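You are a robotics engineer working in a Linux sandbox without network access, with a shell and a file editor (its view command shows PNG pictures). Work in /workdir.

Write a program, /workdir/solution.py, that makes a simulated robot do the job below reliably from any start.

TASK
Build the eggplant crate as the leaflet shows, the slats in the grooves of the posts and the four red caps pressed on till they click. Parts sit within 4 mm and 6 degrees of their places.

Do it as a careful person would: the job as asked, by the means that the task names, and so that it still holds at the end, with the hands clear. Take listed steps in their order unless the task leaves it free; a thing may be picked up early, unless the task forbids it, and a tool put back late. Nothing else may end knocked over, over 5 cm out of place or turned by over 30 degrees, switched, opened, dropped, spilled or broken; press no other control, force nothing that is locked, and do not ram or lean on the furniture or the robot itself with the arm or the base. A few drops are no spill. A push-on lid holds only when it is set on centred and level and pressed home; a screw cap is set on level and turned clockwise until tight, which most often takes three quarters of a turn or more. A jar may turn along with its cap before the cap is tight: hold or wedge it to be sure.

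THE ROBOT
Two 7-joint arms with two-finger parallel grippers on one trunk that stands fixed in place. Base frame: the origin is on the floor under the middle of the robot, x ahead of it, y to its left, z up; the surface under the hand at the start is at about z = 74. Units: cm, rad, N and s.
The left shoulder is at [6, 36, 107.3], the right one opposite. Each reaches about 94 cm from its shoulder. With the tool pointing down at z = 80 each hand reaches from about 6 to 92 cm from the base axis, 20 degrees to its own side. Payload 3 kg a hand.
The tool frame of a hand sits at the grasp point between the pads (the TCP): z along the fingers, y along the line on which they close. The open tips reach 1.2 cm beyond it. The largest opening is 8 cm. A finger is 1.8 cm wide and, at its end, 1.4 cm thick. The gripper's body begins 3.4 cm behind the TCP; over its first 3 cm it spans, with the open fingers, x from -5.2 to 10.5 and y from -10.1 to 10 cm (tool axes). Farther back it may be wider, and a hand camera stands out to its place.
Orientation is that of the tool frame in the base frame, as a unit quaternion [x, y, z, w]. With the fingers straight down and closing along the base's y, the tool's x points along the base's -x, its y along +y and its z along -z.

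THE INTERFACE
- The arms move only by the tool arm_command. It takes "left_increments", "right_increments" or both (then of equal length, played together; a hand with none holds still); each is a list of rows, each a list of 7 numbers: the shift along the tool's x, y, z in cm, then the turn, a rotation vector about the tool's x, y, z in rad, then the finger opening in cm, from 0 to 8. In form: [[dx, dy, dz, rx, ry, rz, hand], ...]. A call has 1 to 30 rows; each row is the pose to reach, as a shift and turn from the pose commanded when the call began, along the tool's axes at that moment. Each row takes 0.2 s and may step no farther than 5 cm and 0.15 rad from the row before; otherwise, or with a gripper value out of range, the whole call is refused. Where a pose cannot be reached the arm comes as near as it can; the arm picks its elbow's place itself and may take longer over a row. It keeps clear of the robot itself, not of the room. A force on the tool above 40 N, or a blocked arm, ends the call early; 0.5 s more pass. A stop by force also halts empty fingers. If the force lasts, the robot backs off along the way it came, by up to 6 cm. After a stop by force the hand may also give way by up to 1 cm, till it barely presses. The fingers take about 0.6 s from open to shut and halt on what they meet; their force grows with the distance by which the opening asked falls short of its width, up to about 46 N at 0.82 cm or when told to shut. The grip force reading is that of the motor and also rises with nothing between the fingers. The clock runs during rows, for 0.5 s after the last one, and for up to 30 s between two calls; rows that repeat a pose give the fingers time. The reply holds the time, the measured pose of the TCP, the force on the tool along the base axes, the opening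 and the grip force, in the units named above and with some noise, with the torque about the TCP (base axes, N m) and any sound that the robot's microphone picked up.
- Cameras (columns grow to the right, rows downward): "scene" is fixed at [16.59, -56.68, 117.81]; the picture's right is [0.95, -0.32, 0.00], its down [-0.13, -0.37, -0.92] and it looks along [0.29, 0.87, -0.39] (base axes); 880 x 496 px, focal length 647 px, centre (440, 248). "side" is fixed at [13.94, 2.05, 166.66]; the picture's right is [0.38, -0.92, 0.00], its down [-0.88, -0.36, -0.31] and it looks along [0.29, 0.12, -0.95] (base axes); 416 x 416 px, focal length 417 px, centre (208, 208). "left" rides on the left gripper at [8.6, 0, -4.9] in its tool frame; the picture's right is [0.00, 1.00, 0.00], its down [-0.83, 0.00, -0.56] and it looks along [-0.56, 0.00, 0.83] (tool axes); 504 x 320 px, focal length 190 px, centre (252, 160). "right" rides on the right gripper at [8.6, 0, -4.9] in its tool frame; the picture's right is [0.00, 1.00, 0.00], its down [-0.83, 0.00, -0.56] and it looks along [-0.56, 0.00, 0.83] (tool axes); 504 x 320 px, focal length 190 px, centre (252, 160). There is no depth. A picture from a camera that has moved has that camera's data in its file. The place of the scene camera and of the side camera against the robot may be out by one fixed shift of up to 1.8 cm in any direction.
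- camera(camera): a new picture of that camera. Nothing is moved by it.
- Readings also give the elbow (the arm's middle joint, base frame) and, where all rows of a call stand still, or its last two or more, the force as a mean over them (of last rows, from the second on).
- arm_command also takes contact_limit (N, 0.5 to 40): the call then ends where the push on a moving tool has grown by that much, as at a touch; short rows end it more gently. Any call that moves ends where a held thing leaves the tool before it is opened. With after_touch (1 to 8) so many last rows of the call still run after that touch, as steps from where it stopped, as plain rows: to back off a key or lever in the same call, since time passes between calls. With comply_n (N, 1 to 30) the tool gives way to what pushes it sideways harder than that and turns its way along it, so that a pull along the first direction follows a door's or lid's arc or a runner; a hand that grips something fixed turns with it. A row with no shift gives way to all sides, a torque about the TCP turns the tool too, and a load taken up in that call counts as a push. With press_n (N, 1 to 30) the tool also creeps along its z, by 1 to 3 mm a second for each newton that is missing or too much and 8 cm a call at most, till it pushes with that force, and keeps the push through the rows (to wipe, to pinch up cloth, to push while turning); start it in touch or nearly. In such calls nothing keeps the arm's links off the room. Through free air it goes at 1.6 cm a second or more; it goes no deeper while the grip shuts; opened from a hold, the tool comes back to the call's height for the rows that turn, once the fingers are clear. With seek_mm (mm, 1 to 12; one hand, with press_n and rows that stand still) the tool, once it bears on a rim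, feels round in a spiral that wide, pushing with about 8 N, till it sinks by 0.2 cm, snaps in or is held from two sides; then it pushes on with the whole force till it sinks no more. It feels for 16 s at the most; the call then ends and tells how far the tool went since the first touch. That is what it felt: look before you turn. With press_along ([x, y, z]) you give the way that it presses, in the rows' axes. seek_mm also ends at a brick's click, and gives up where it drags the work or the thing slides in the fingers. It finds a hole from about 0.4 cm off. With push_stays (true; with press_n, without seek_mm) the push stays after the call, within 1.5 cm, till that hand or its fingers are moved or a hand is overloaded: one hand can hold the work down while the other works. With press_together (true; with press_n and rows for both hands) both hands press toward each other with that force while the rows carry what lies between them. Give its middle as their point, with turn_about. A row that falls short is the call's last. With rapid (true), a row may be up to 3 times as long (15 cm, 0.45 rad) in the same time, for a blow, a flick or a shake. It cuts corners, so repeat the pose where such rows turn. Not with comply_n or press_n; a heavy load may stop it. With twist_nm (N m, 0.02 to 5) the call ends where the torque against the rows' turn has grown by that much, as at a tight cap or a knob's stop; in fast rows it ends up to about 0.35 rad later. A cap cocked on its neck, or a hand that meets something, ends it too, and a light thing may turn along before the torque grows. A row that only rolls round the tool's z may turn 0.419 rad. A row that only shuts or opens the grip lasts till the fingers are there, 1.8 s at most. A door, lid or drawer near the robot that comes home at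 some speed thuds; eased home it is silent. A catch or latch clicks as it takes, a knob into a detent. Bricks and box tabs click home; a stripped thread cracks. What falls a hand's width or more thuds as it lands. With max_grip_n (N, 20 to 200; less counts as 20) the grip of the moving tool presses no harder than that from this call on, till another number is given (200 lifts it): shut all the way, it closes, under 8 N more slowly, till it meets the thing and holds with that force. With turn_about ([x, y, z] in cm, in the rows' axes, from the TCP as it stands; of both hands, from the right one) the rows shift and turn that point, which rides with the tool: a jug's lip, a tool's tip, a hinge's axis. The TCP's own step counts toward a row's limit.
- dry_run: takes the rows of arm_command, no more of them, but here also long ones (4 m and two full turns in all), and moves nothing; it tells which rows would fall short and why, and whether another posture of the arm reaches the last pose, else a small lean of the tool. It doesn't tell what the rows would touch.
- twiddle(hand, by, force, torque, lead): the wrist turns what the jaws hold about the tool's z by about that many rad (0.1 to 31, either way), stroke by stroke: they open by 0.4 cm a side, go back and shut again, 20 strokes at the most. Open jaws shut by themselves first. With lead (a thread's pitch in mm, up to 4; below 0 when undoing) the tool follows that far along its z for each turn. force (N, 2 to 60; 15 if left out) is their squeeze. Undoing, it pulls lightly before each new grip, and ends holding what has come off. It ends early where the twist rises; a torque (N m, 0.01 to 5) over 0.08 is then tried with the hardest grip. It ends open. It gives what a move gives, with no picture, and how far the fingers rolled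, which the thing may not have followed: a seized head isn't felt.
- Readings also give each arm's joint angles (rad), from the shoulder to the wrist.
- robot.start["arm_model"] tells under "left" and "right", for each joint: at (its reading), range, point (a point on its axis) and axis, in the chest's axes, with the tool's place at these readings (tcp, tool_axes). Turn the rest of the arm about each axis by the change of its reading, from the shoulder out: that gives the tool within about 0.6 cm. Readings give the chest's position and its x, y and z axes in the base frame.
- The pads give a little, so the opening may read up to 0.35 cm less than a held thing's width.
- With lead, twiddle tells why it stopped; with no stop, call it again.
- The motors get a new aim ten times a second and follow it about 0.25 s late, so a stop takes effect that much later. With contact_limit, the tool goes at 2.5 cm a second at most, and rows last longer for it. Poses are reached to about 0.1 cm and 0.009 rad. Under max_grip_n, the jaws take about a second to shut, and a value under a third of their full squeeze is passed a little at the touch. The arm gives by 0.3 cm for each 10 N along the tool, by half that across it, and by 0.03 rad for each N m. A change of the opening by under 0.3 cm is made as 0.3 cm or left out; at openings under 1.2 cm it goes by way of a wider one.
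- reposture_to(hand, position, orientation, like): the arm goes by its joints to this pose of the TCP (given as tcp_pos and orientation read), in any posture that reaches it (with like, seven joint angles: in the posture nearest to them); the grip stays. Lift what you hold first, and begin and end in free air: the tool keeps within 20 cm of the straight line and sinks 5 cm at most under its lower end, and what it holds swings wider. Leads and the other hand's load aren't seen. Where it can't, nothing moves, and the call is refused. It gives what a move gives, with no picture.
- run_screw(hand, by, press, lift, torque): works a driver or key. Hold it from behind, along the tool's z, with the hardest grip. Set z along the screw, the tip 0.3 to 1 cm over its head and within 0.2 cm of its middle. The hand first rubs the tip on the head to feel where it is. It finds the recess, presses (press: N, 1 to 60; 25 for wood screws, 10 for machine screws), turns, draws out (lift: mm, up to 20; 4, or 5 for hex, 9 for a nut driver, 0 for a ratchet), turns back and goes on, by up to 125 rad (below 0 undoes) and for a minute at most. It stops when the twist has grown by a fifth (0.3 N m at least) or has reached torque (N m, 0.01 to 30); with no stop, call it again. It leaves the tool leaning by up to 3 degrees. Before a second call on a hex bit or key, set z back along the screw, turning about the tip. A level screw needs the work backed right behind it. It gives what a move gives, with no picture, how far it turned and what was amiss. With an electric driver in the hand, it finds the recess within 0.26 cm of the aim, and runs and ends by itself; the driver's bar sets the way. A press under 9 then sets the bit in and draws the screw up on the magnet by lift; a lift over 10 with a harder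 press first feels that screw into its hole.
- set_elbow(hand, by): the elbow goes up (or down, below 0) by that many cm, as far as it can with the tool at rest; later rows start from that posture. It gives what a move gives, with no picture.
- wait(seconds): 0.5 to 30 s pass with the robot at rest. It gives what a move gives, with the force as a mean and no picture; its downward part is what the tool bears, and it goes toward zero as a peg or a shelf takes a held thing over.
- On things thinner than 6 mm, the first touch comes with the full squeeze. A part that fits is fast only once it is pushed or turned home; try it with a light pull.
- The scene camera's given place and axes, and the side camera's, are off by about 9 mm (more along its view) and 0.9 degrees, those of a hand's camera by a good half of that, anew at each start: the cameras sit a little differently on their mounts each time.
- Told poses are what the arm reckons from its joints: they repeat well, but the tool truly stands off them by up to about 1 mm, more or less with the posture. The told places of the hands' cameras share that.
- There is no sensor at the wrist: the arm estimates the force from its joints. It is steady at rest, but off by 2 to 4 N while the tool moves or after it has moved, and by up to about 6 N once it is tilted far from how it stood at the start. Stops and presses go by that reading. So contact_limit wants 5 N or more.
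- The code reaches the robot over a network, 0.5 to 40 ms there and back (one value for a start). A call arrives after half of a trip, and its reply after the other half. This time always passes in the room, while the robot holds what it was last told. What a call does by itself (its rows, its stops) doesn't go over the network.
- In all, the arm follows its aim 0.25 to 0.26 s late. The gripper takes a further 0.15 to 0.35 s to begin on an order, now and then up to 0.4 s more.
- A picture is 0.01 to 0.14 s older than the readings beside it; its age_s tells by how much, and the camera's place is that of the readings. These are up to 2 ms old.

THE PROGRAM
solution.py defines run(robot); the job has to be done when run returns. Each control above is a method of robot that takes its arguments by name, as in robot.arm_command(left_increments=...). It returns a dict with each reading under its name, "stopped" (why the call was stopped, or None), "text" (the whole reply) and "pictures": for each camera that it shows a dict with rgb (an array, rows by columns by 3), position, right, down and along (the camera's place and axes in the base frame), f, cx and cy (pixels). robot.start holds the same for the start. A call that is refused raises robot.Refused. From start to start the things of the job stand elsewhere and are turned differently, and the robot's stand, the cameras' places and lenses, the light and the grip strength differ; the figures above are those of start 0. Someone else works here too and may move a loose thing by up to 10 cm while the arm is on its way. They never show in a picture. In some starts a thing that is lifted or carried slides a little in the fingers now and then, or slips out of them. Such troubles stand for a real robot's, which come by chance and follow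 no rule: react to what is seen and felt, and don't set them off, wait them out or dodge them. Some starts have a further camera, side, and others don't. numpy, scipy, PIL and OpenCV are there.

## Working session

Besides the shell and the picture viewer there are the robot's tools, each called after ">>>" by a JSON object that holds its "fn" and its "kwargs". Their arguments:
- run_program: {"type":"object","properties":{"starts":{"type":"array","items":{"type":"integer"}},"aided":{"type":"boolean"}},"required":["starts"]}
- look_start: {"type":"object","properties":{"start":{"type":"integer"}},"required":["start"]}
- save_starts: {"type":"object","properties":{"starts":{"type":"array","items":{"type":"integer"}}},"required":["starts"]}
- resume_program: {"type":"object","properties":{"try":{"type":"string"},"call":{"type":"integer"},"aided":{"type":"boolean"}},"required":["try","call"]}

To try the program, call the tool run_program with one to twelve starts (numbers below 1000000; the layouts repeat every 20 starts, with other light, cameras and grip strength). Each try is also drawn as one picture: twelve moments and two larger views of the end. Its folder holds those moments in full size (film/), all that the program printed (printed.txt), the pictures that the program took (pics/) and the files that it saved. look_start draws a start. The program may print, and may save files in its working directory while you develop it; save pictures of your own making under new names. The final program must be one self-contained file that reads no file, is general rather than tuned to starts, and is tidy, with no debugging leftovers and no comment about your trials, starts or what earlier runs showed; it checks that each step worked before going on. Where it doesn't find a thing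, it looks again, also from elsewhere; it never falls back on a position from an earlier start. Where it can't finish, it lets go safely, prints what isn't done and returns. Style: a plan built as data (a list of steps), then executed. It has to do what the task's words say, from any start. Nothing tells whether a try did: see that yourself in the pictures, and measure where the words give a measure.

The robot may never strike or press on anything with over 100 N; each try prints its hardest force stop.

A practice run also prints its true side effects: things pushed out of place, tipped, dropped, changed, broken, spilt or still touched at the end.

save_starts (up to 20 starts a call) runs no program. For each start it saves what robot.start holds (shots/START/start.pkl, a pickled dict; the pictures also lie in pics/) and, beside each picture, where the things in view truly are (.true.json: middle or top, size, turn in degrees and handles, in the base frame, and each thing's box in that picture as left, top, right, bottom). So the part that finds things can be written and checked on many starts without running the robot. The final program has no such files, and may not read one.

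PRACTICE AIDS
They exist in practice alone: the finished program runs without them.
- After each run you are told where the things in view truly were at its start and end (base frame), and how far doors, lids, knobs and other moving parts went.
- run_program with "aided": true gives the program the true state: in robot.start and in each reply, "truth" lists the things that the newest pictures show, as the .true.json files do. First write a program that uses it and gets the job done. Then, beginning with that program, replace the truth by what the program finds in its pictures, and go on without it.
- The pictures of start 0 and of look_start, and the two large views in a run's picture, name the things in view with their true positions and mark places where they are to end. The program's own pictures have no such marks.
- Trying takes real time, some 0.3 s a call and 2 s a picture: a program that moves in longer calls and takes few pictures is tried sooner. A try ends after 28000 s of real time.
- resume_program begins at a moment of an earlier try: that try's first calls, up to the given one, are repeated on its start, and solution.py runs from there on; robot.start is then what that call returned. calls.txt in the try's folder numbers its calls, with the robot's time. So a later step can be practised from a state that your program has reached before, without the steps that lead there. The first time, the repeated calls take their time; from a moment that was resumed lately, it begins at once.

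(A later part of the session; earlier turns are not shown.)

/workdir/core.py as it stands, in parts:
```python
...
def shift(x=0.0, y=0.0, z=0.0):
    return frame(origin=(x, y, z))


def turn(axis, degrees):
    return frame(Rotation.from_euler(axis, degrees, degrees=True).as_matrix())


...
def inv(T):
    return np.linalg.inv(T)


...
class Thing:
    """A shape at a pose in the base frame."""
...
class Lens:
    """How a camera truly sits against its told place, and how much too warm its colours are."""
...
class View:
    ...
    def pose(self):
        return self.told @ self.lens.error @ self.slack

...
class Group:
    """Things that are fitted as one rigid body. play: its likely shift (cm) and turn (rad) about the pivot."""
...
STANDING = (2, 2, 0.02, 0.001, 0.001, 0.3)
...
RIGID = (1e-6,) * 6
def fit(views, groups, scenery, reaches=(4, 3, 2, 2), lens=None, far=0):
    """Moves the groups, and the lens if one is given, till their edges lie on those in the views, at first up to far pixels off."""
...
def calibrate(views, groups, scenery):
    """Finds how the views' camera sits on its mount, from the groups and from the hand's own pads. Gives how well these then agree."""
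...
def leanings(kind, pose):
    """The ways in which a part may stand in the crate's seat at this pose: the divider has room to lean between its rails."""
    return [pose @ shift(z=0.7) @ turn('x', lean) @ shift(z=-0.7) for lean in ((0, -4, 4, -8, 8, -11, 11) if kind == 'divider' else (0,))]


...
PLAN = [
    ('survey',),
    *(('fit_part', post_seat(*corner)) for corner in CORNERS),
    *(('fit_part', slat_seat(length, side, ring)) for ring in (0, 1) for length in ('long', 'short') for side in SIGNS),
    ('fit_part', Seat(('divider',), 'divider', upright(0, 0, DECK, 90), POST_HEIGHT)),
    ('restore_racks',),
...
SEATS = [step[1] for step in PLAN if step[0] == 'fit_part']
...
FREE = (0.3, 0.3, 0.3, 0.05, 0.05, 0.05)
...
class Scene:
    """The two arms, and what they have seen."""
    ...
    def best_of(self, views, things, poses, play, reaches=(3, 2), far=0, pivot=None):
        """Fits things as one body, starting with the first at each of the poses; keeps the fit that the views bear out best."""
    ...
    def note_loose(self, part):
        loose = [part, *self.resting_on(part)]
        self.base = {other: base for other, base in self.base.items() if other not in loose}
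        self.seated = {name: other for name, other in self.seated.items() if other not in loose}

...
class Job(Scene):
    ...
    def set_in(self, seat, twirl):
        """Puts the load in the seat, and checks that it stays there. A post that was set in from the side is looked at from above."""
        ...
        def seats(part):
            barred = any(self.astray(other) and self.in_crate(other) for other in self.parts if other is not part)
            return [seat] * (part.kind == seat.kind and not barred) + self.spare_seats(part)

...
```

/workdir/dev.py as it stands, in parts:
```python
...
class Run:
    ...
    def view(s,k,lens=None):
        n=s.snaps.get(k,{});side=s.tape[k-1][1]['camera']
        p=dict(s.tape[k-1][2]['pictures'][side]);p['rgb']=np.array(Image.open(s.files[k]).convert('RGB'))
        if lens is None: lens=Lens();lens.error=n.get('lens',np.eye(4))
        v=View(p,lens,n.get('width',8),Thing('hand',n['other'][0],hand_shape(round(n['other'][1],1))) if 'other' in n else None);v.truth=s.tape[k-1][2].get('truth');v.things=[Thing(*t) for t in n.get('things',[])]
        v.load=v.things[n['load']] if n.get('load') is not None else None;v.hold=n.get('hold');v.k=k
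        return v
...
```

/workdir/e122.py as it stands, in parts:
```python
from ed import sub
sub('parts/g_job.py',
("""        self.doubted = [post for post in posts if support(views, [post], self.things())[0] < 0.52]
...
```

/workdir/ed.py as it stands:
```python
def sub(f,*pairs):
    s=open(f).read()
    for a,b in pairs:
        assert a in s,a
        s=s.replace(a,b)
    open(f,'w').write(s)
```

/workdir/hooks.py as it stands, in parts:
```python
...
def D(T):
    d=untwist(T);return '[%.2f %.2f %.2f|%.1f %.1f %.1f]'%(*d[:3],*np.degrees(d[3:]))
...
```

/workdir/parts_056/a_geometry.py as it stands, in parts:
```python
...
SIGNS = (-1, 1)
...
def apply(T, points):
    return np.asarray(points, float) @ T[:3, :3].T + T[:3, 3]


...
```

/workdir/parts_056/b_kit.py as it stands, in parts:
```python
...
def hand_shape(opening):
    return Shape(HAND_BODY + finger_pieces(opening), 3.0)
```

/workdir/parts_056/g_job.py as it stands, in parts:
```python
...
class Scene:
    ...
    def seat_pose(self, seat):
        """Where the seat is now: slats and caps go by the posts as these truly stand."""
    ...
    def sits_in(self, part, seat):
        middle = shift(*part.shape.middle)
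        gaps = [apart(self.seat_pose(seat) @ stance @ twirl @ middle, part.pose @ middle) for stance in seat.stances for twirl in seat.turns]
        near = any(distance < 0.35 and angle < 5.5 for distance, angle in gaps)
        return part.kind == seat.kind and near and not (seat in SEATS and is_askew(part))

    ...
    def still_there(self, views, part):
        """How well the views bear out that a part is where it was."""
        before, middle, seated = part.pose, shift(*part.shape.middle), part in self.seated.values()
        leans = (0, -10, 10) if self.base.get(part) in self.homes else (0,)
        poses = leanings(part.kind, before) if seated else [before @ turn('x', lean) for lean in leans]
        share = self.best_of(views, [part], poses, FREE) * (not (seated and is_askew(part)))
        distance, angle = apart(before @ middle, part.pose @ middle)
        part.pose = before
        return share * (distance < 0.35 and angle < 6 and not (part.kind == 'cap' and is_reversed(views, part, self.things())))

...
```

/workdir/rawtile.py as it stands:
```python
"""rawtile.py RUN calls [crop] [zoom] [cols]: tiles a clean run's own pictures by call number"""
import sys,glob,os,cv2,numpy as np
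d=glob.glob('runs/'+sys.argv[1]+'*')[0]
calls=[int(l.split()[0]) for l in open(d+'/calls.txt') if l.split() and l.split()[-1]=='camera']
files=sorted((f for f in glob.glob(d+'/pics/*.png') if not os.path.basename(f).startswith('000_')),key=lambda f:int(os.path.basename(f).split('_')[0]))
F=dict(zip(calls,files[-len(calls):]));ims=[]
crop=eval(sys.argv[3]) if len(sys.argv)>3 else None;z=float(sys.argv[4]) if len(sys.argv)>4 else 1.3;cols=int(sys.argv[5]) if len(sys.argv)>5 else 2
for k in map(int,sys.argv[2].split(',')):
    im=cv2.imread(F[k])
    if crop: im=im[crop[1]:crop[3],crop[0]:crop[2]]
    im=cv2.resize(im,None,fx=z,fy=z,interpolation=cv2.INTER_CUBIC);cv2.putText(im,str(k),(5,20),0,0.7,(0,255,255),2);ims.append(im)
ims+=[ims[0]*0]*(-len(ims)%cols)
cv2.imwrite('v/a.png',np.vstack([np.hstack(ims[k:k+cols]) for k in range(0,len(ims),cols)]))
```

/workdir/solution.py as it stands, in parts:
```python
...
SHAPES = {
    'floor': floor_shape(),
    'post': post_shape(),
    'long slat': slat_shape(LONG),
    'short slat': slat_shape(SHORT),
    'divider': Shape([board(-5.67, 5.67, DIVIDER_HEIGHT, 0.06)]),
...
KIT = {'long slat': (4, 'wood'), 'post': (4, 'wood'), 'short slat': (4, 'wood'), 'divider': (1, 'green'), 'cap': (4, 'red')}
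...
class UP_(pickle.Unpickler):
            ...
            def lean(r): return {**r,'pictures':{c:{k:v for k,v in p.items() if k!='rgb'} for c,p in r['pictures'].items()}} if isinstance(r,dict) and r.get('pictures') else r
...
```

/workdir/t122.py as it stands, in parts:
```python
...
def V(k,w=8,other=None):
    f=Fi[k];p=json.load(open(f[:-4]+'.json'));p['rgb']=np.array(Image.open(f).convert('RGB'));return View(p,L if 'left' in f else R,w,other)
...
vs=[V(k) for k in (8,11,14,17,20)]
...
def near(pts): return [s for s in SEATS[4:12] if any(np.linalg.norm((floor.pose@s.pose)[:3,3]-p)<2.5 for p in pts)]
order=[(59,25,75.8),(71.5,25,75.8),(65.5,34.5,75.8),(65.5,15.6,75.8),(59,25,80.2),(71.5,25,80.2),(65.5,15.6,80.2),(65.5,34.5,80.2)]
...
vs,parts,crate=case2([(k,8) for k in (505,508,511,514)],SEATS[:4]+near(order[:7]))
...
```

View /workdir/v/a.png

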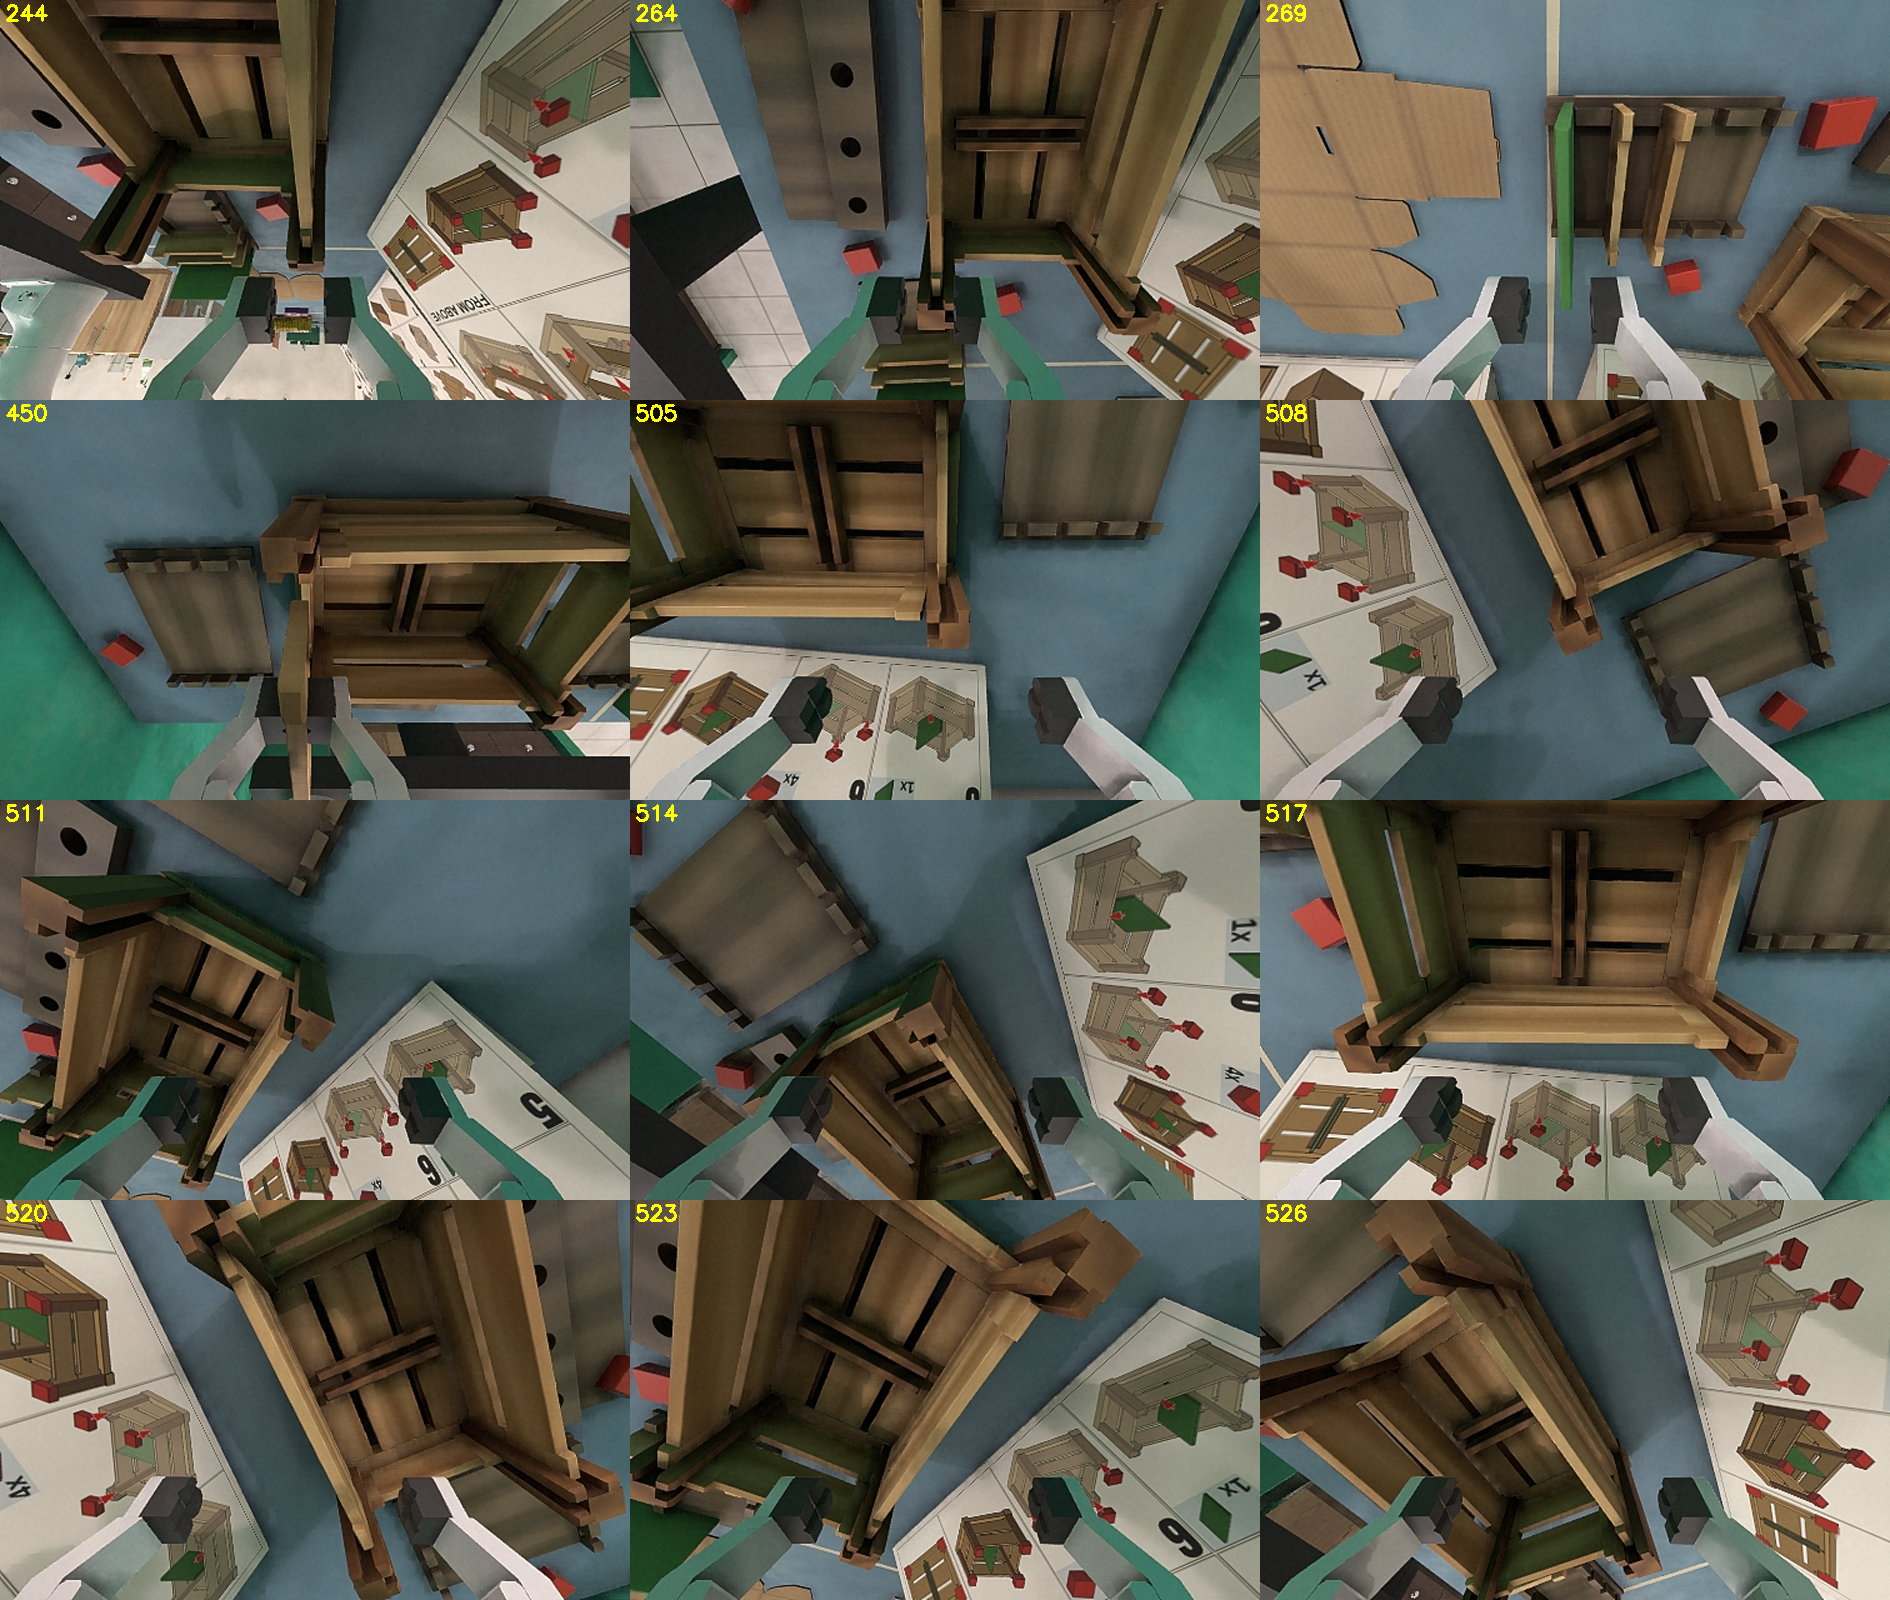

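```bash
cd /workdir && cat >> t122.py <<'EOF'
print('+++')
def case3(vs,seats,seat):
    parts=[Thing(s.kind,floor.pose@s.pose) for s in seats];crate=[floor]+parts
    fit(vs[:1] if len(vs)==2 else vs,[Group(crate,STANDING)],crate,(4,3,2),far=8)
    if len(vs)==2: vs[1].lens=Lens();calibrate([vs[1]],[Group(crate,RIGID)],crate)
    S=Scene.__new__(Scene);S.things=lambda without=():crate;S.could_lie=lambda p:True
    p=parts[seats.index(seat)];b4=p.pose
    s=S.best_of(vs,[p],leanings(p.kind,b4),FREE);print('  plain',round(s,2),D(inv(b4)@p.pose))
    s=S.best_of(vs,[p],[b4@shift(y=y)@turn('z',a) for y,a in ((0,0),(.3,2),(.3,-2),(-.3,2),(-.3,-2),(.6,0),(-.6,0))],FREE);print('  wide',round(s,2),D(inv(b4)@p.pose))
seat=near([order[5]])[0]
o=V(244,1.9);case3([o,V(245,8,Thing('hand',o.tool,hand_shape(1.9)))],SEATS[:4]+near(order[:4])+[seat],seat)
case3([V(k) for k in (505,508,511,514)],SEATS[:4]+near(order[:7]),seat)
case3([V(k) for k in (517,520,523,526)],SEATS[:4]+near(order[:7]),seat)
EOF
python t122.py | sed -n '/+++/,$p'; grep -n "def leanings" -A8 parts/*.py | cut -c1-190; grep -n "def is_askew" -A6 parts/*.py | cut -c1-190; sed -n 1,60p parts/b_kit.py | cut -c1-170; python rawtile.py 056_start193 216,224,225,230,231,237,238,244,245 None 1.25 3
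```

```text
+++
  plain 0.65 [-0.09 0.00 -0.15|0.1 1.0 -0.1]
  wide 0.8 [0.04 0.28 0.00|0.8 0.3 1.0]
  plain 0.51 [-0.04 0.04 -0.05|-1.0 0.5 -0.3]
  wide 0.89 [-0.05 0.34 -0.01|1.6 -0.4 1.0]
  plain 0.47 [-0.07 0.03 0.03|-0.6 -0.0 -0.3]
  wide 0.82 [-0.02 0.28 -0.02|0.3 -0.9 1.5]
parts/f_plan.py:122:def leanings(kind, pose):
parts/f_plan.py-123-    """The ways in which a part may stand in the crate's seat at this pose: the divider has room to lean between its rails."""
parts/f_plan.py-124-    return [pose @ shift(z=0.7) @ turn('x', lean) @ shift(z=-0.7) for lean in ((0, -4, 4, -8, 8, -11, 11) if kind == 'divider' else (0,))]
parts/f_plan.py-125-
parts/f_plan.py-126-
parts/f_plan.py-127-def is_askew(part):
parts/f_plan.py-128-    """Whether the part is the divider, and leans so far that it may tip over against a rail."""
parts/f_plan.py-129-    return part.kind == 'divider' and abs(roll_of(part.pose)) > 2.5
parts/f_plan.py-130-
parts/f_plan.py:127:def is_askew(part):
parts/f_plan.py-128-    """Whether the part is the divider, and leans so far that it may tip over against a rail."""
parts/f_plan.py-129-    return part.kind == 'divider' and abs(roll_of(part.pose)) > 2.5
parts/f_plan.py-130-
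parts/f_plan.py-131-
parts/f_plan.py-132-def lying(part):
parts/f_plan.py-133-    """The part as it would lie flat on the bare table."""


# ------------------------------------------------------------------ the kit and the hand

TABLE = 74.0
TABLE_AREA = (20, -26), (95, 70)
TABLE_WARMTH = -0.26                    # the log of its red over its blue
WORK_WIDTH = 73.0                       # from the wall to just past the tape line
DECK = 1.8                              # top of the crate's floor
CORNER = (9.5, 6.2)                     # the sockets, from the floor's middle
POST_HEIGHT, TENON, SLAT_HEIGHT, DIVIDER_HEIGHT, CAP_HEIGHT, CAP_DEPTH = 9.7, 1.5, 4.4, 8.2, 1.55, 0.8
LONG, SHORT = 17.8, 11.2
RACK_BED, RACK_PITCH = 0.8, 3.4


def floor_shape(socket=0.73):
    x, y = CORNER
    pieces = [box(-8.1, 8.1, -2.2, 2.2, 0, DECK)]
    for a in SIGNS:
        pieces += [box(a * 8.1, a * 10.9, socket - y, y - socket, 0, DECK), box(-8.1, 8.1, a * 3.0, a * 7.4, 0, DECK),
                   box(a * 0.5, a * 1.23, -4.95, 4.95, DECK, 3.2)]
        for b in SIGNS:
            beside = b * (y - socket), b * (y + socket), 0, DECK
            pieces += [box(a * 8.1, a * 10.9, b * (y + socket), b * 7.6, 0, DECK),
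                       box(a * 8.1, a * (x - socket), *beside), box(a * (x + socket), a * 10.9, *beside)]
    return Shape(pieces)


def post_shape(groove=0.4, tenon=0.665, bevel=0.12):
    """Origin in the middle of the shoulder; the grooves face +x and +y."""
    def lip(x0, x1, y0, y1):
        return loft((0, x0, x1, y0, y1), (POST_HEIGHT - 0.28, x0, x1, y0, y1),
                    (POST_HEIGHT, x0 + bevel, x1 - bevel, y0 + bevel, y1 - bevel))
    tip = tenon - bevel
    return Shape([box(-1.2, 0.5, -1.2, 0.5, 0, POST_HEIGHT),
                  lip(0.38, 1.2, -1.2, -groove), lip(-1.2, -groove, 0.38, 1.2), lip(groove, 1.2, groove, 1.2),
                  loft((0, -tenon, tenon, -tenon, tenon), (0.3 - TENON, -tenon, tenon, -tenon, tenon), (-TENON, -tip, tip, -tip, tip))])


def board(x0, x1, height, bevel=0.08):
    whole, slim = (x0, x1, -0.35, 0.35), (x0 + bevel, x1 - bevel, bevel - 0.35, 0.35 - bevel)
    return loft((0, *slim), (0.3, *whole), (height - 0.3, *whole), (height, *slim))


def slat_shape(length):
    """Origin in the middle of the foot, x along the slat."""
    end = length / 2
    return Shape([box(1.6 - end, end - 1.6, -0.35, 0.35, 0.5, SLAT_HEIGHT - 0.5),
                  board(-end, 1.6 - end, SLAT_HEIGHT), board(end - 1.6, end, SLAT_HEIGHT)])


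def cap_shape(outer=1.53, inner=1.25):
    """Origin in the middle of the socket's rim."""
    walls = [box(a * inner, a * outer, -outer, outer, 0, CAP_DEPTH) for a in SIGNS]
    walls += [box(-inner, inner, a * inner, a * outer, 0, CAP_DEPTH) for a in SIGNS]
    return Shape([box(-outer, outer, -outer, outer, CAP_DEPTH, CAP_HEIGHT), *walls], 0.15)


def rack_slots(count):
    return [RACK_PITCH * ((count - 1) / 2 - k) for k in range(count)]
```

View /workdir/v/a.png

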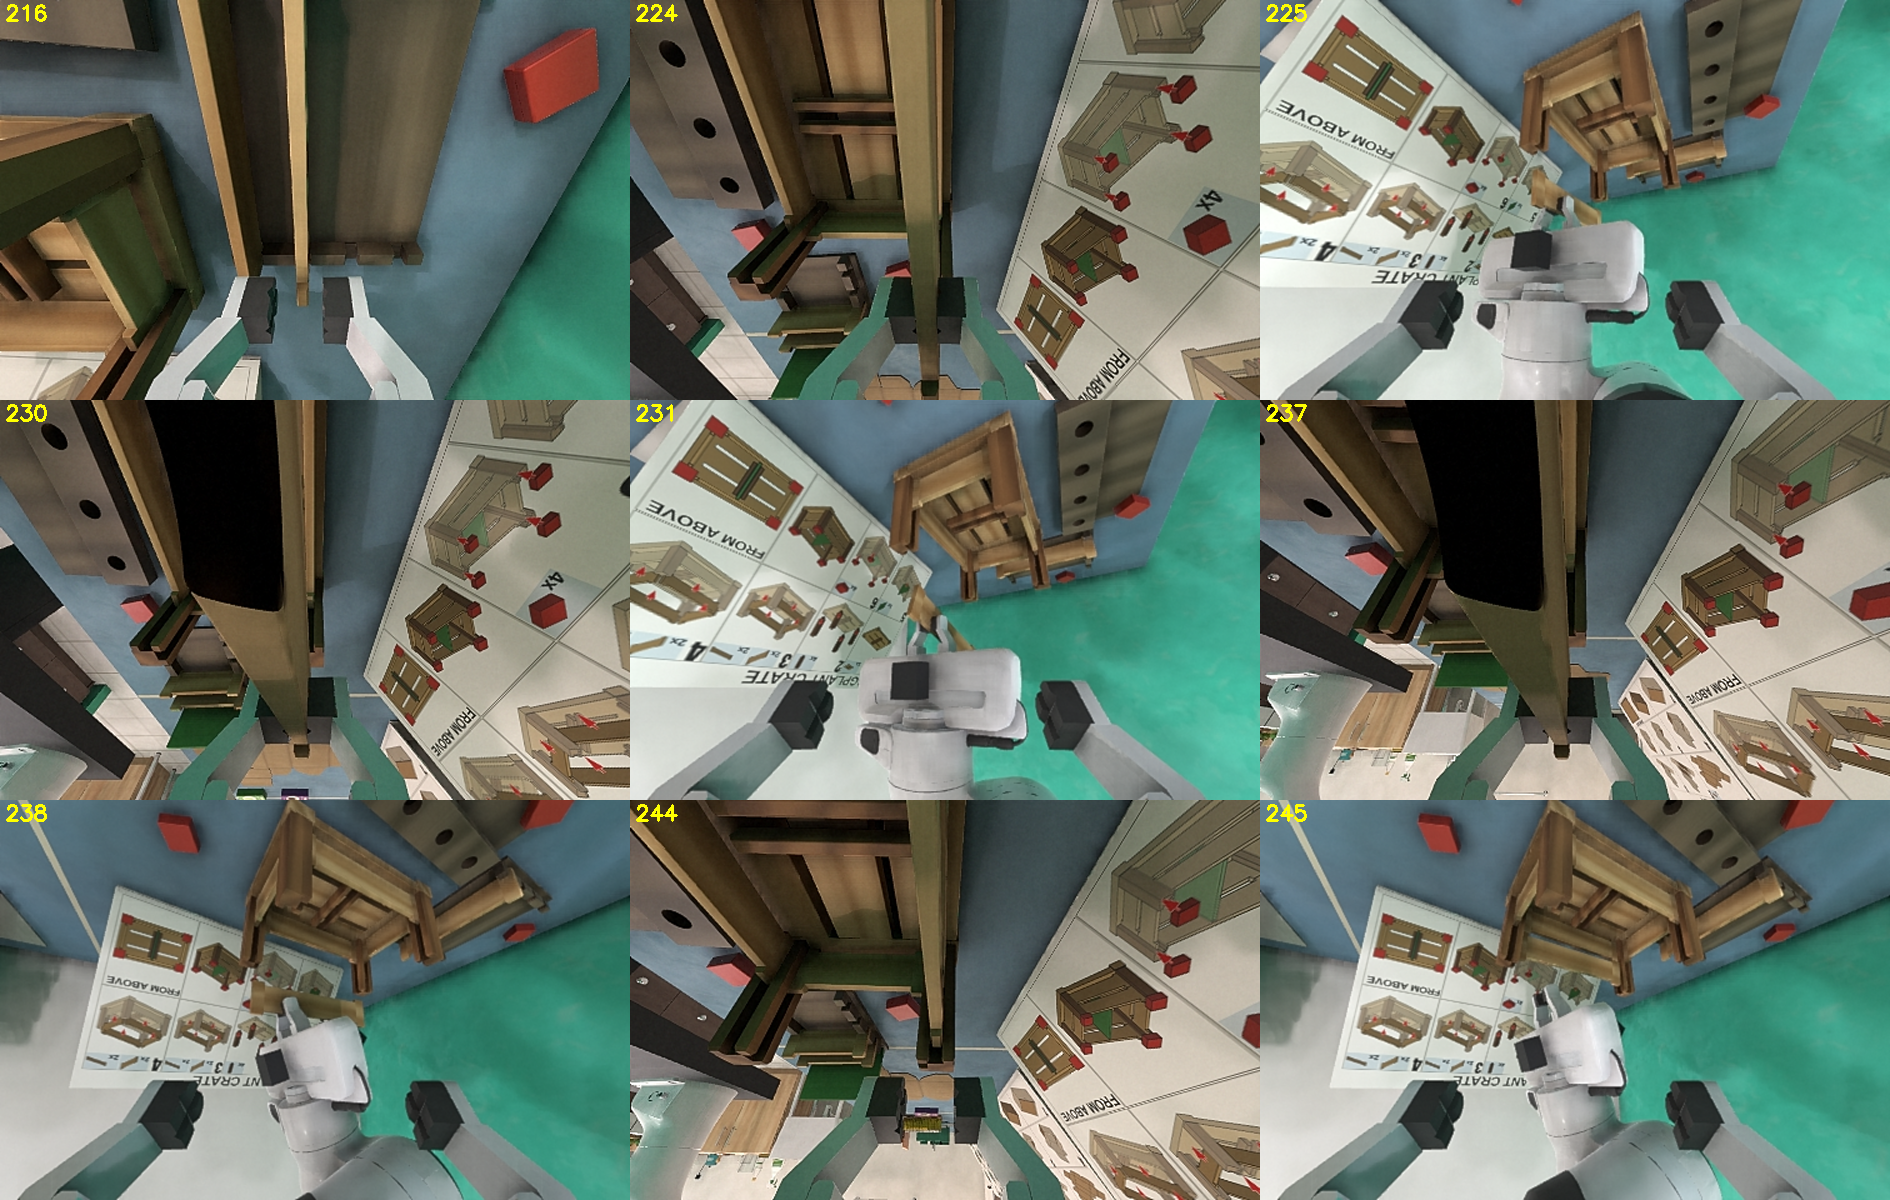

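```bash
cd /workdir && cat > e1.py <<'EOF'
from ed import sub
sub('parts/f_plan.py',
('''    """The ways in which a part may stand in the crate's seat at this pose: the divider has room to lean between its rails."""
    return [pose @''','''    """The ways in which a part may stand at a seat of the crate: a slat's end may be wedged beside its groove, the divider may lean."""
    if kind.endswith('slat'):
        ends = slat_ends(kind)[:, 0]
        return [pose] + [pose @ shift(x) @ turn('z', side * np.degrees(0.3 / x)) @ shift(-x) for x in ends for side in SIGNS]
    return [pose @'''),
('''def leanings(kind, pose):''','''def slat_ends(kind):
    return SHAPES[kind].middle + np.outer(SIGNS, (SHAPES[kind].corners[:, 0].max(), 0, 0))


def leanings(kind, pose):'''),
('''def is_askew(part):
    """Whether the part is the divider, and leans so far that it may tip over against a rail."""
''','''def is_askew(part, pose):
    """Whether a part at the crate's seat with this pose is a slat with an end beside its groove, or a divider that may tip over."""
    if part.kind.endswith('slat'):
        return abs(apply(inv(pose) @ part.pose, slat_ends(part.kind))[:, 1]).max() > 0.33
'''))
sub('parts/g_job.py',
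("not (seat in SEATS and is_askew(part))","not (seat in SEATS and is_askew(part, self.seat_pose(seat)))"),
("(not (seated and is_askew(part)))","(not (seated and is_askew(part, before)))"))
EOF
python e1.py && python build.py && grep -n "is_askew\|leanings" solution.py | cut -c1-170; grep -n "^def shift" -A2 parts/a_geometry.py; ls -d runs/*/snaps.pkl | sed 's/runs\///; s/_start.*//' | uniq -c | tr '\n' ' '
cat > t123.py <<'EOF'
from dev import *
import sys
rows=[]
for d in sorted(sum((glob.glob('runs/%s_start*'%r) for r in sys.argv[1:]),[])):
    if not os.path.exists(d+'/snaps.pkl'): continue
    try: R=Run(os.path.basename(d))
    except Exception as e: continue
    last=None;out=[]
    for k in R.calls:
        n=R.snaps.get(k)
        if not n: continue
        if n['load'] is not None: last=n['load'];continue
        if last is not None and n['side']=='left' and R.snaps.get(k+1,{}).get('side')=='right' and last<len(n['things']) and n['things'][last][0].endswith('slat'):
            o,r=R.view(k),R.view(k+1);T=r.things;p=T[last];floor=T[0]
            rel=inv(floor.pose)@p.pose
            if abs(rel[0,3])<11 and abs(rel[1,3])<8:
                crate=[t for t in T if t is floor or (t.kind in KIT and (abs(apply(inv(floor.pose),t.middle)[:2])<(11,7.6)).all())]
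                fit([r],[Group(crate,RIGID)],T,(4,3,2),r.lens,6)
                S=Scene.__new__(Scene);S.things=lambda without=():T;b4=p.pose
                s=S.best_of([o,r],[p],leanings(p.kind,b4),FREE)
                e=abs(apply(inv(b4)@p.pose,slat_ends(p.kind))[:,1]).max();rows.append((e,s,d,k));out.append('%.2f'%e)
        last=None
    print(d[5:],*out,flush=True)
E=np.array([r[0] for r in rows]);print(len(E),np.percentile(E,(50,90,99,100)).round(2));print(sorted(rows)[-6:])
EOF
timeout 550 python t123.py 057 050 | cut -c1-600
```

```text
1334:def leanings(kind, pose):
1342:def is_askew(part, pose):
1585:        return part.kind == seat.kind and near and not (seat in SEATS and is_askew(part, self.seat_pose(seat)))
1811:        poses = leanings(part.kind, before) if seated else [before @ turn('x', lean) for lean in leans]
1812:        share = self.best_of(views, [part], poses, FREE) * (not (seated and is_askew(part, before)))
1865:        poses = [pose for seat in seats for pose in leanings(part.kind, self.seat_pose(seat))]
2119:            share = self.best_of(views, [part], [pose @ twirl for pose in leanings(part.kind, self.seat_pose(seat))], FREE)
35:def shift(x=0.0, y=0.0, z=0.0):
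36-    return frame(origin=(x, y, z))
37-
      1 010       2 012       3 013      12 014       6 015       3 017      12 018      12 020       1 021      12 022       1 024       1 025      12 026      12 027      12 028      12 029       1 030       1 031       1 032      12 033       1 034       1 035       2 037       1 038       1 039       1 040       3 042       1 043       1 045       1 046       1 048       1 049       2 050       1 051       1 052       1 053       1 054       1 055       3 057 050_start173 0.03 0.07 0.09 0.08 0.02 0.06 0.04 0.01
050_start176 0.06 0.07 0.11 0.10 0.07 0.03 0.05 0.07
057_start182 0.12 0.08 0.31 0.26 0.12 0.10 0.08 0.08
057_start189 0.09 0.05 0.00 0.08 0.05 0.04 0.03 0.06
057_start193 0.04 0.09 0.06 0.07 0.03 0.05 0.02 0.02
40 [0.07 0.11 0.29 0.31]
[(np.float64(0.10105181382482434), np.float64(0.8912628511741473), 'runs/050_start176', 226), (np.float64(0.10676129644794602), np.float64(0.9241014989920185), 'runs/050_start176', 199), (np.float64(0.11619160527505043), np.float64(0.8254754511734644), 'runs/057_start182', 146), (np.float64(0.11955758381412718), np.float64(0.8255495900984932), 'runs/057_start182', 254), (np.float64(0.26330421245440616), np.float64(0.8461669254614189), 'runs/057_start182', 230), (np.float64(0.3132049482635264), np.float64(0.85621438229992), 'runs/057_start182', 210)]
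```

```bash
cd /workdir && (timeout 570 python t123.py 033 029 > /tmp/o1.txt 2>&1 & timeout 570 python t123.py 028 027 > /tmp/o2.txt 2>&1; wait); tail -n 2 /tmp/o1.txt /tmp/o2.txt | sed 's/np.float64//g' | cut -c1-700; cat /tmp/o1.txt /tmp/o2.txt | grep -c start; cat /tmp/o1.txt /tmp/o2.txt | grep -E " 0\.[2-9][0-9]| [1-9]\.[0-9][0-9]" | grep "^0" | cut -c1-120
```

```text
==> /tmp/o1.txt <==
174 [0.06 0.12 0.3  0.35]
[((0.22378648933189577), (0.8696485942432244), 'runs/033_start138', 211), ((0.2675799536131287), (0.9059539400868512), 'runs/029_start135', 667), ((0.2796187633150157), (0.8646678199713949), 'runs/033_start133', 984), ((0.284764236175266), (0.9474743257988762), 'runs/029_start128', 305), ((0.33477164753708966), (0.9030976658337033), 'runs/033_start141', 992), ((0.3480951061527434), (0.9145998867188481), 'runs/033_start144', 442)]

==> /tmp/o2.txt <==
192 [0.06 0.12 0.26 0.32]
[((0.22851877144776636), (0.8567382793635515), 'runs/028_start118', 193), ((0.23712917276230475), (0.8710933823800265), 'runs/028_start118', 214), ((0.2526405278239462), (0.8653922558654743), 'runs/028_start130', 228), ((0.25281094830313183), (0.8922865316962404), 'runs/027_start100', 189), ((0.27756389524824043), (0.8940173265147768), 'runs/028_start112', 190), ((0.32224299843263515), (0.8882280428730167), 'runs/028_start130', 248)]
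50
029_start120 0.13 0.12 0.20 0.12 0.05 0.07 0.09 0.06
029_start128 0.02 0.03 0.20 0.28 0.08 0.03 0.08 0.05
029_start135 0.10 0.06 0.27 0.09 0.09 0.08 0.02 0.02
033_start133 0.03 0.02 0.01 0.28 0.10 0.04 0.07 0.07
033_start138 0.09 0.07 0.01 0.22 0.09 0.07 0.04 0.01
033_start141 0.04 0.05 0.33 0.08 0.05 0.04 0.09 0.03
033_start144 0.08 0.05 0.07 0.35 0.07 0.08 0.06 0.03
027_start100 0.07 0.11 0.25 0.09 0.07 0.05 0.08 0.02
027_start102 0.07 0.06 0.16 0.22 0.05 0.05 0.07 0.05
027_start103 0.09 0.05 0.20 0.05 0.01 0.06 0.05 0.08
027_start104 0.06 0.08 0.13 0.20 0.03 0.03 0.07 0.05
027_start109 0.06 0.22 0.11 0.06 0.12 0.03 0.06 0.07
028_start112 0.07 0.03 0.28 0.07 0.01 0.07 0.07 0.06
028_start118 0.08 0.06 0.23 0.24 0.06 0.06 0.03 0.02
028_start130 0.08 0.01 0.25 0.32 0.07 0.07 0.03 0.08
```

```bash
cd /workdir && sed -i 's/\[:, 1\]).max() > 0.33/[:, 1]).max() > 0.38/' parts/f_plan.py && sed -n '120,150p' hooks.py | cut -c1-260; cat build.py | cut -c1-220; ls runs/057_start193/state_*; sed -n '238,247p' runs/056_start193/calls.txt; grep -n "^def overlap" -A6 parts/*.py | cut -c1-200; grep -E "choose [0-9]" runs/057_start193/log.txt | sed -n 5,10p | cut -c1-170
```

```text
            for a in (job.left,job.right): a.load=None;a.read(robot.start);a.aim=a.came_from=a.pose;a.opening=min(a.width,8);a.trail=[]
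            job.right.trail=[PARKED];job.unsure=True
        def init(self,robot):
            self.__dict__.update({**dict(doubted=[],unsure=False,edge=44,asides=itertools.cycle((0,-1,1)),surveyed=True,level=TABLE),**job.__dict__})
        Job.__init__=init
    try: _run(rec)
    except Exception as e:
        say(traceback.format_exc());print('FAILED',repr(e)[:200])
    finally:
        if type(robot).__name__!='Fake':
            def lean(r): return {**r,'pictures':{c:{k:v for k,v in p.items() if k!='rgb'} for c,p in r['pictures'].items()}} if isinstance(r,dict) and r.get('pictures') else r
            with open('tape.pkl','wb') as f: pickle.dump((lean(robot.start),[(n,k,lean(r)) for n,k,r in rec.tape]),f)
            with open('snaps.pkl','wb') as f: pickle.dump(SNAPS,f)
        print('time %.0f'%(time.time()-T0))
import sys,glob
src=''.join(open(f).read() for f in sorted(glob.glob('parts/[a-y]_*.py')))
open('core.py','w').write(src)
for extra in sys.argv[1:]:
    if extra.endswith('.pkl'):
        import zlib,base64,re
        k,c=0,int(re.findall(r'call(\d+)',extra)[0])
        src+='\nRESUME=(%d,%r);CALL0=%d\n'%(k,base64.b64encode(zlib.compress(open(extra,'rb').read())),c)
    elif '=' in extra: src+='\n'+extra+'\n'
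    else: src+='\n\n'+open(extra).read()
open('solution.py','w').write(src)
runs/057_start193/state_00_call0.pkl
runs/057_start193/state_01_call45.pkl
runs/057_start193/state_02_call63.pkl
runs/057_start193/state_03_call88.pkl
runs/057_start193/state_04_call112.pkl
runs/057_start193/state_05_call131.pkl
runs/057_start193/state_06_call151.pkl
runs/057_start193/state_07_call171.pkl
runs/057_start193/state_08_call191.pkl
runs/057_start193/state_09_call212.pkl
runs/057_start193/state_10_call232.pkl
runs/057_start193/state_11_call252.pkl
runs/057_start193/state_12_call283.pkl
runs/057_start193/state_13_call304.pkl
runs/057_start193/state_14_call323.pkl
runs/057_start193/state_15_call323.pkl
runs/057_start193/state_16_call342.pkl
runs/057_start193/state_17_call374.pkl
runs/057_start193/state_18_call394.pkl
runs/057_start193/state_20_call411.pkl
runs/057_start193/state_21_call420.pkl
238 510.1 s camera
239 513.6 s arm_command
240 519.8 s arm_command
241 521.3 s arm_command
242 523.3 s arm_command
243 525.4 s arm_command
244 525.4 s camera
245 525.6 s camera
246 530.6 s arm_command
247 530.7 s dry_run
parts/d_search.py:64:def overlap(shape, pose, things):
parts/d_search.py-65-    """How deep a shape at this pose and the things reach into each other; a post's tenon may be in a hole."""
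parts/d_search.py-66-    inner = shape.points - 0.3 * (shape.face_a + shape.face_b)
parts/d_search.py-67-    inner = inner[inner[:, 2] >= 0]
parts/d_search.py-68-    return (depth_in(things, apply(pose, inner)) + shape.depth(inner)).max()
parts/d_search.py-69-
parts/d_search.py-70-
   choose 2.5 ('long slat', -1, 0) w0.7   long slat (59.42 51.77 74.77|0.0 -0.0 -0.0) at [59, 52, 78, 0, 0, 10] put [72, 25, 79, -91, 10, 0] open 1.9 1.6s
   choose 2.5 ('long slat', 1, 0) w0.7   long slat (59.46 48.40 74.79|0.1 -0.1 -0.1) at [59, 48, 78, 0, 0, 10] put [59, 25, 79, -91, 10, 0] open 1.9 1.3s
   choose 1.5 ('short slat', -1, 0) w0.7   short slat (54.98 6.74 74.81|3.1 0.1 -0.5) at [53, 7, 78, 3, -1, 5] put [63, 16, 79, -1, 0, 5] open 1.9 1.0s
   choose 2.7 ('short slat', 1, 0) w0.7   short slat (55.15 3.40 74.81|3.2 -0.0 -0.1) at [53, 4, 78, 3, -5, 5] put [64, 35, 79, -1, 0, 5] open 2.2 1.8s
   choose 2.5 ('long slat', -1, 1) w0.7   long slat (59.45 45.03 74.78|0.2 -0.1 0.5) at [63, 45, 78, 0, 0, 5] put [71, 21, 84, -91, 5, 0] open 1.9 0.8s
   choose 1.7 ('long slat', 1, 1) w0.7   long slat (59.46 41.68 74.77|0.0 -0.0 1.0) at [63, 42, 78, 0, 1, 10] put [59, 21, 84, -91, 10, 0] open 1.9 0.2s
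```

```bash
cd /workdir && cat > exp7.py <<'EOF'
_survey=Job.survey;DONE7=[]
def survey7(self):
    if DONE7: return
    DONE7.append(1);JOB[0]=self
    seat=[s for s in SEATS if s.name==('long slat',-1,1)][0];part=self.seated[seat.name]
    self.note_loose(part);self.left.load=part;self.unsure=False
    self.lower_into=lambda *a:True
    def lg(): self.left.load=None
    self.let_go=lg
    try: self.set_in(seat,np.eye(4))
    finally: del self.lower_into,self.let_go
Job.survey=survey7
PLAN[:]=PLAN[:12]
EOF
cp runs/057_start193/state_10_call232.pkl /tmp/state_10_call243.pkl && python build.py hooks.py /tmp/state_10_call243.pkl "REREAD=True" exp7.py
```

```text
(no output)
```

>>> {"fn": "resume_program", "kwargs": {"try": "056_start193", "call": 243, "aided": true}}

```text
start 193: the program ran to its end; ended at 681 s after 77 calls; force stops 0; side effects: none; picture: runs/058_start193/film.png
truly, at the start (base frame, cm): crate floor middle [65.4, 25.3, 75.6], turned -91.0 degrees; corner post middle [52.5, 35.2, 80.1], turned -94.0 degrees; corner post middle [52.1, 29.8, 80.1], turned -4.0 degrees; corner post middle [51.7, 24.4, 80.1], turned -94.0 degrees; corner post middle [51.3, 19.0, 80.1], turned 176.0 degrees; long slat middle [59.5, 51.8, 77.0], turned 0.0 degrees; short slat middle [55.0, 6.8, 77.0], turned 3.0 degrees; long slat middle [59.5, 48.4, 77.0], turned 0.0 degrees; short slat middle [55.1, 3.4, 77.0], turned 3.0 degrees; long slat middle [59.5, 45.0, 77.0], turned 0.0 degrees; short slat middle [55.3, 0.0, 77.0], turned 3.0 degrees; long slat middle [59.5, 41.6, 77.0], turned 0.0 degrees; short slat middle [55.5, -3.4, 77.0], turned 3.0 degrees; divider middle [55.7, -6.8, 78.9], turned 3.0 degrees; corner cap middle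 [56.3, 57.9, 74.8], turned -57.0 degrees; corner cap middle [50.3, 12.2, 74.8], turned 102.0 degrees
truly, at the end (base frame, cm): crate floor middle [65.4, 25.2, 75.6], turned -91.0 degrees; corner post middle [59.4, 34.9, 80.0], turned -91.0 degrees; corner post middle [59.0, 15.8, 80.0], turned -1.0 degrees; corner post middle [71.8, 34.9, 80.1], turned 179.0 degrees; corner post middle [71.4, 15.4, 80.0], turned 89.0 degrees; long slat middle [59.1, 25.3, 78.0], turned -91.0 degrees; short slat middle [65.1, 15.7, 78.0], turned -2.0 degrees; long slat middle [71.6, 25.1, 78.0], turned -91.0 degrees; short slat middle [65.5, 34.8, 78.0], turned 0.0 degrees; long slat middle [71.4, 24.8, 82.4], turned -90.0 degrees; short slat middle [65.3, 15.6, 82.4], turned -2.0 degrees; long slat middle [59.1, 25.3, 82.4], turned -91.0 degrees; short slat middle [55.5, -3.3, 77.0], turned 3.0 degrees; divider middle [51.1, -6.9, 78.9], turned 3.0 degrees; corner cap middle [56.3, 57.9, 74.8], turned -57.0 degrees; corner cap middle [50.3, 12.2, 74.8], turned 102.0 degrees
time 693
```

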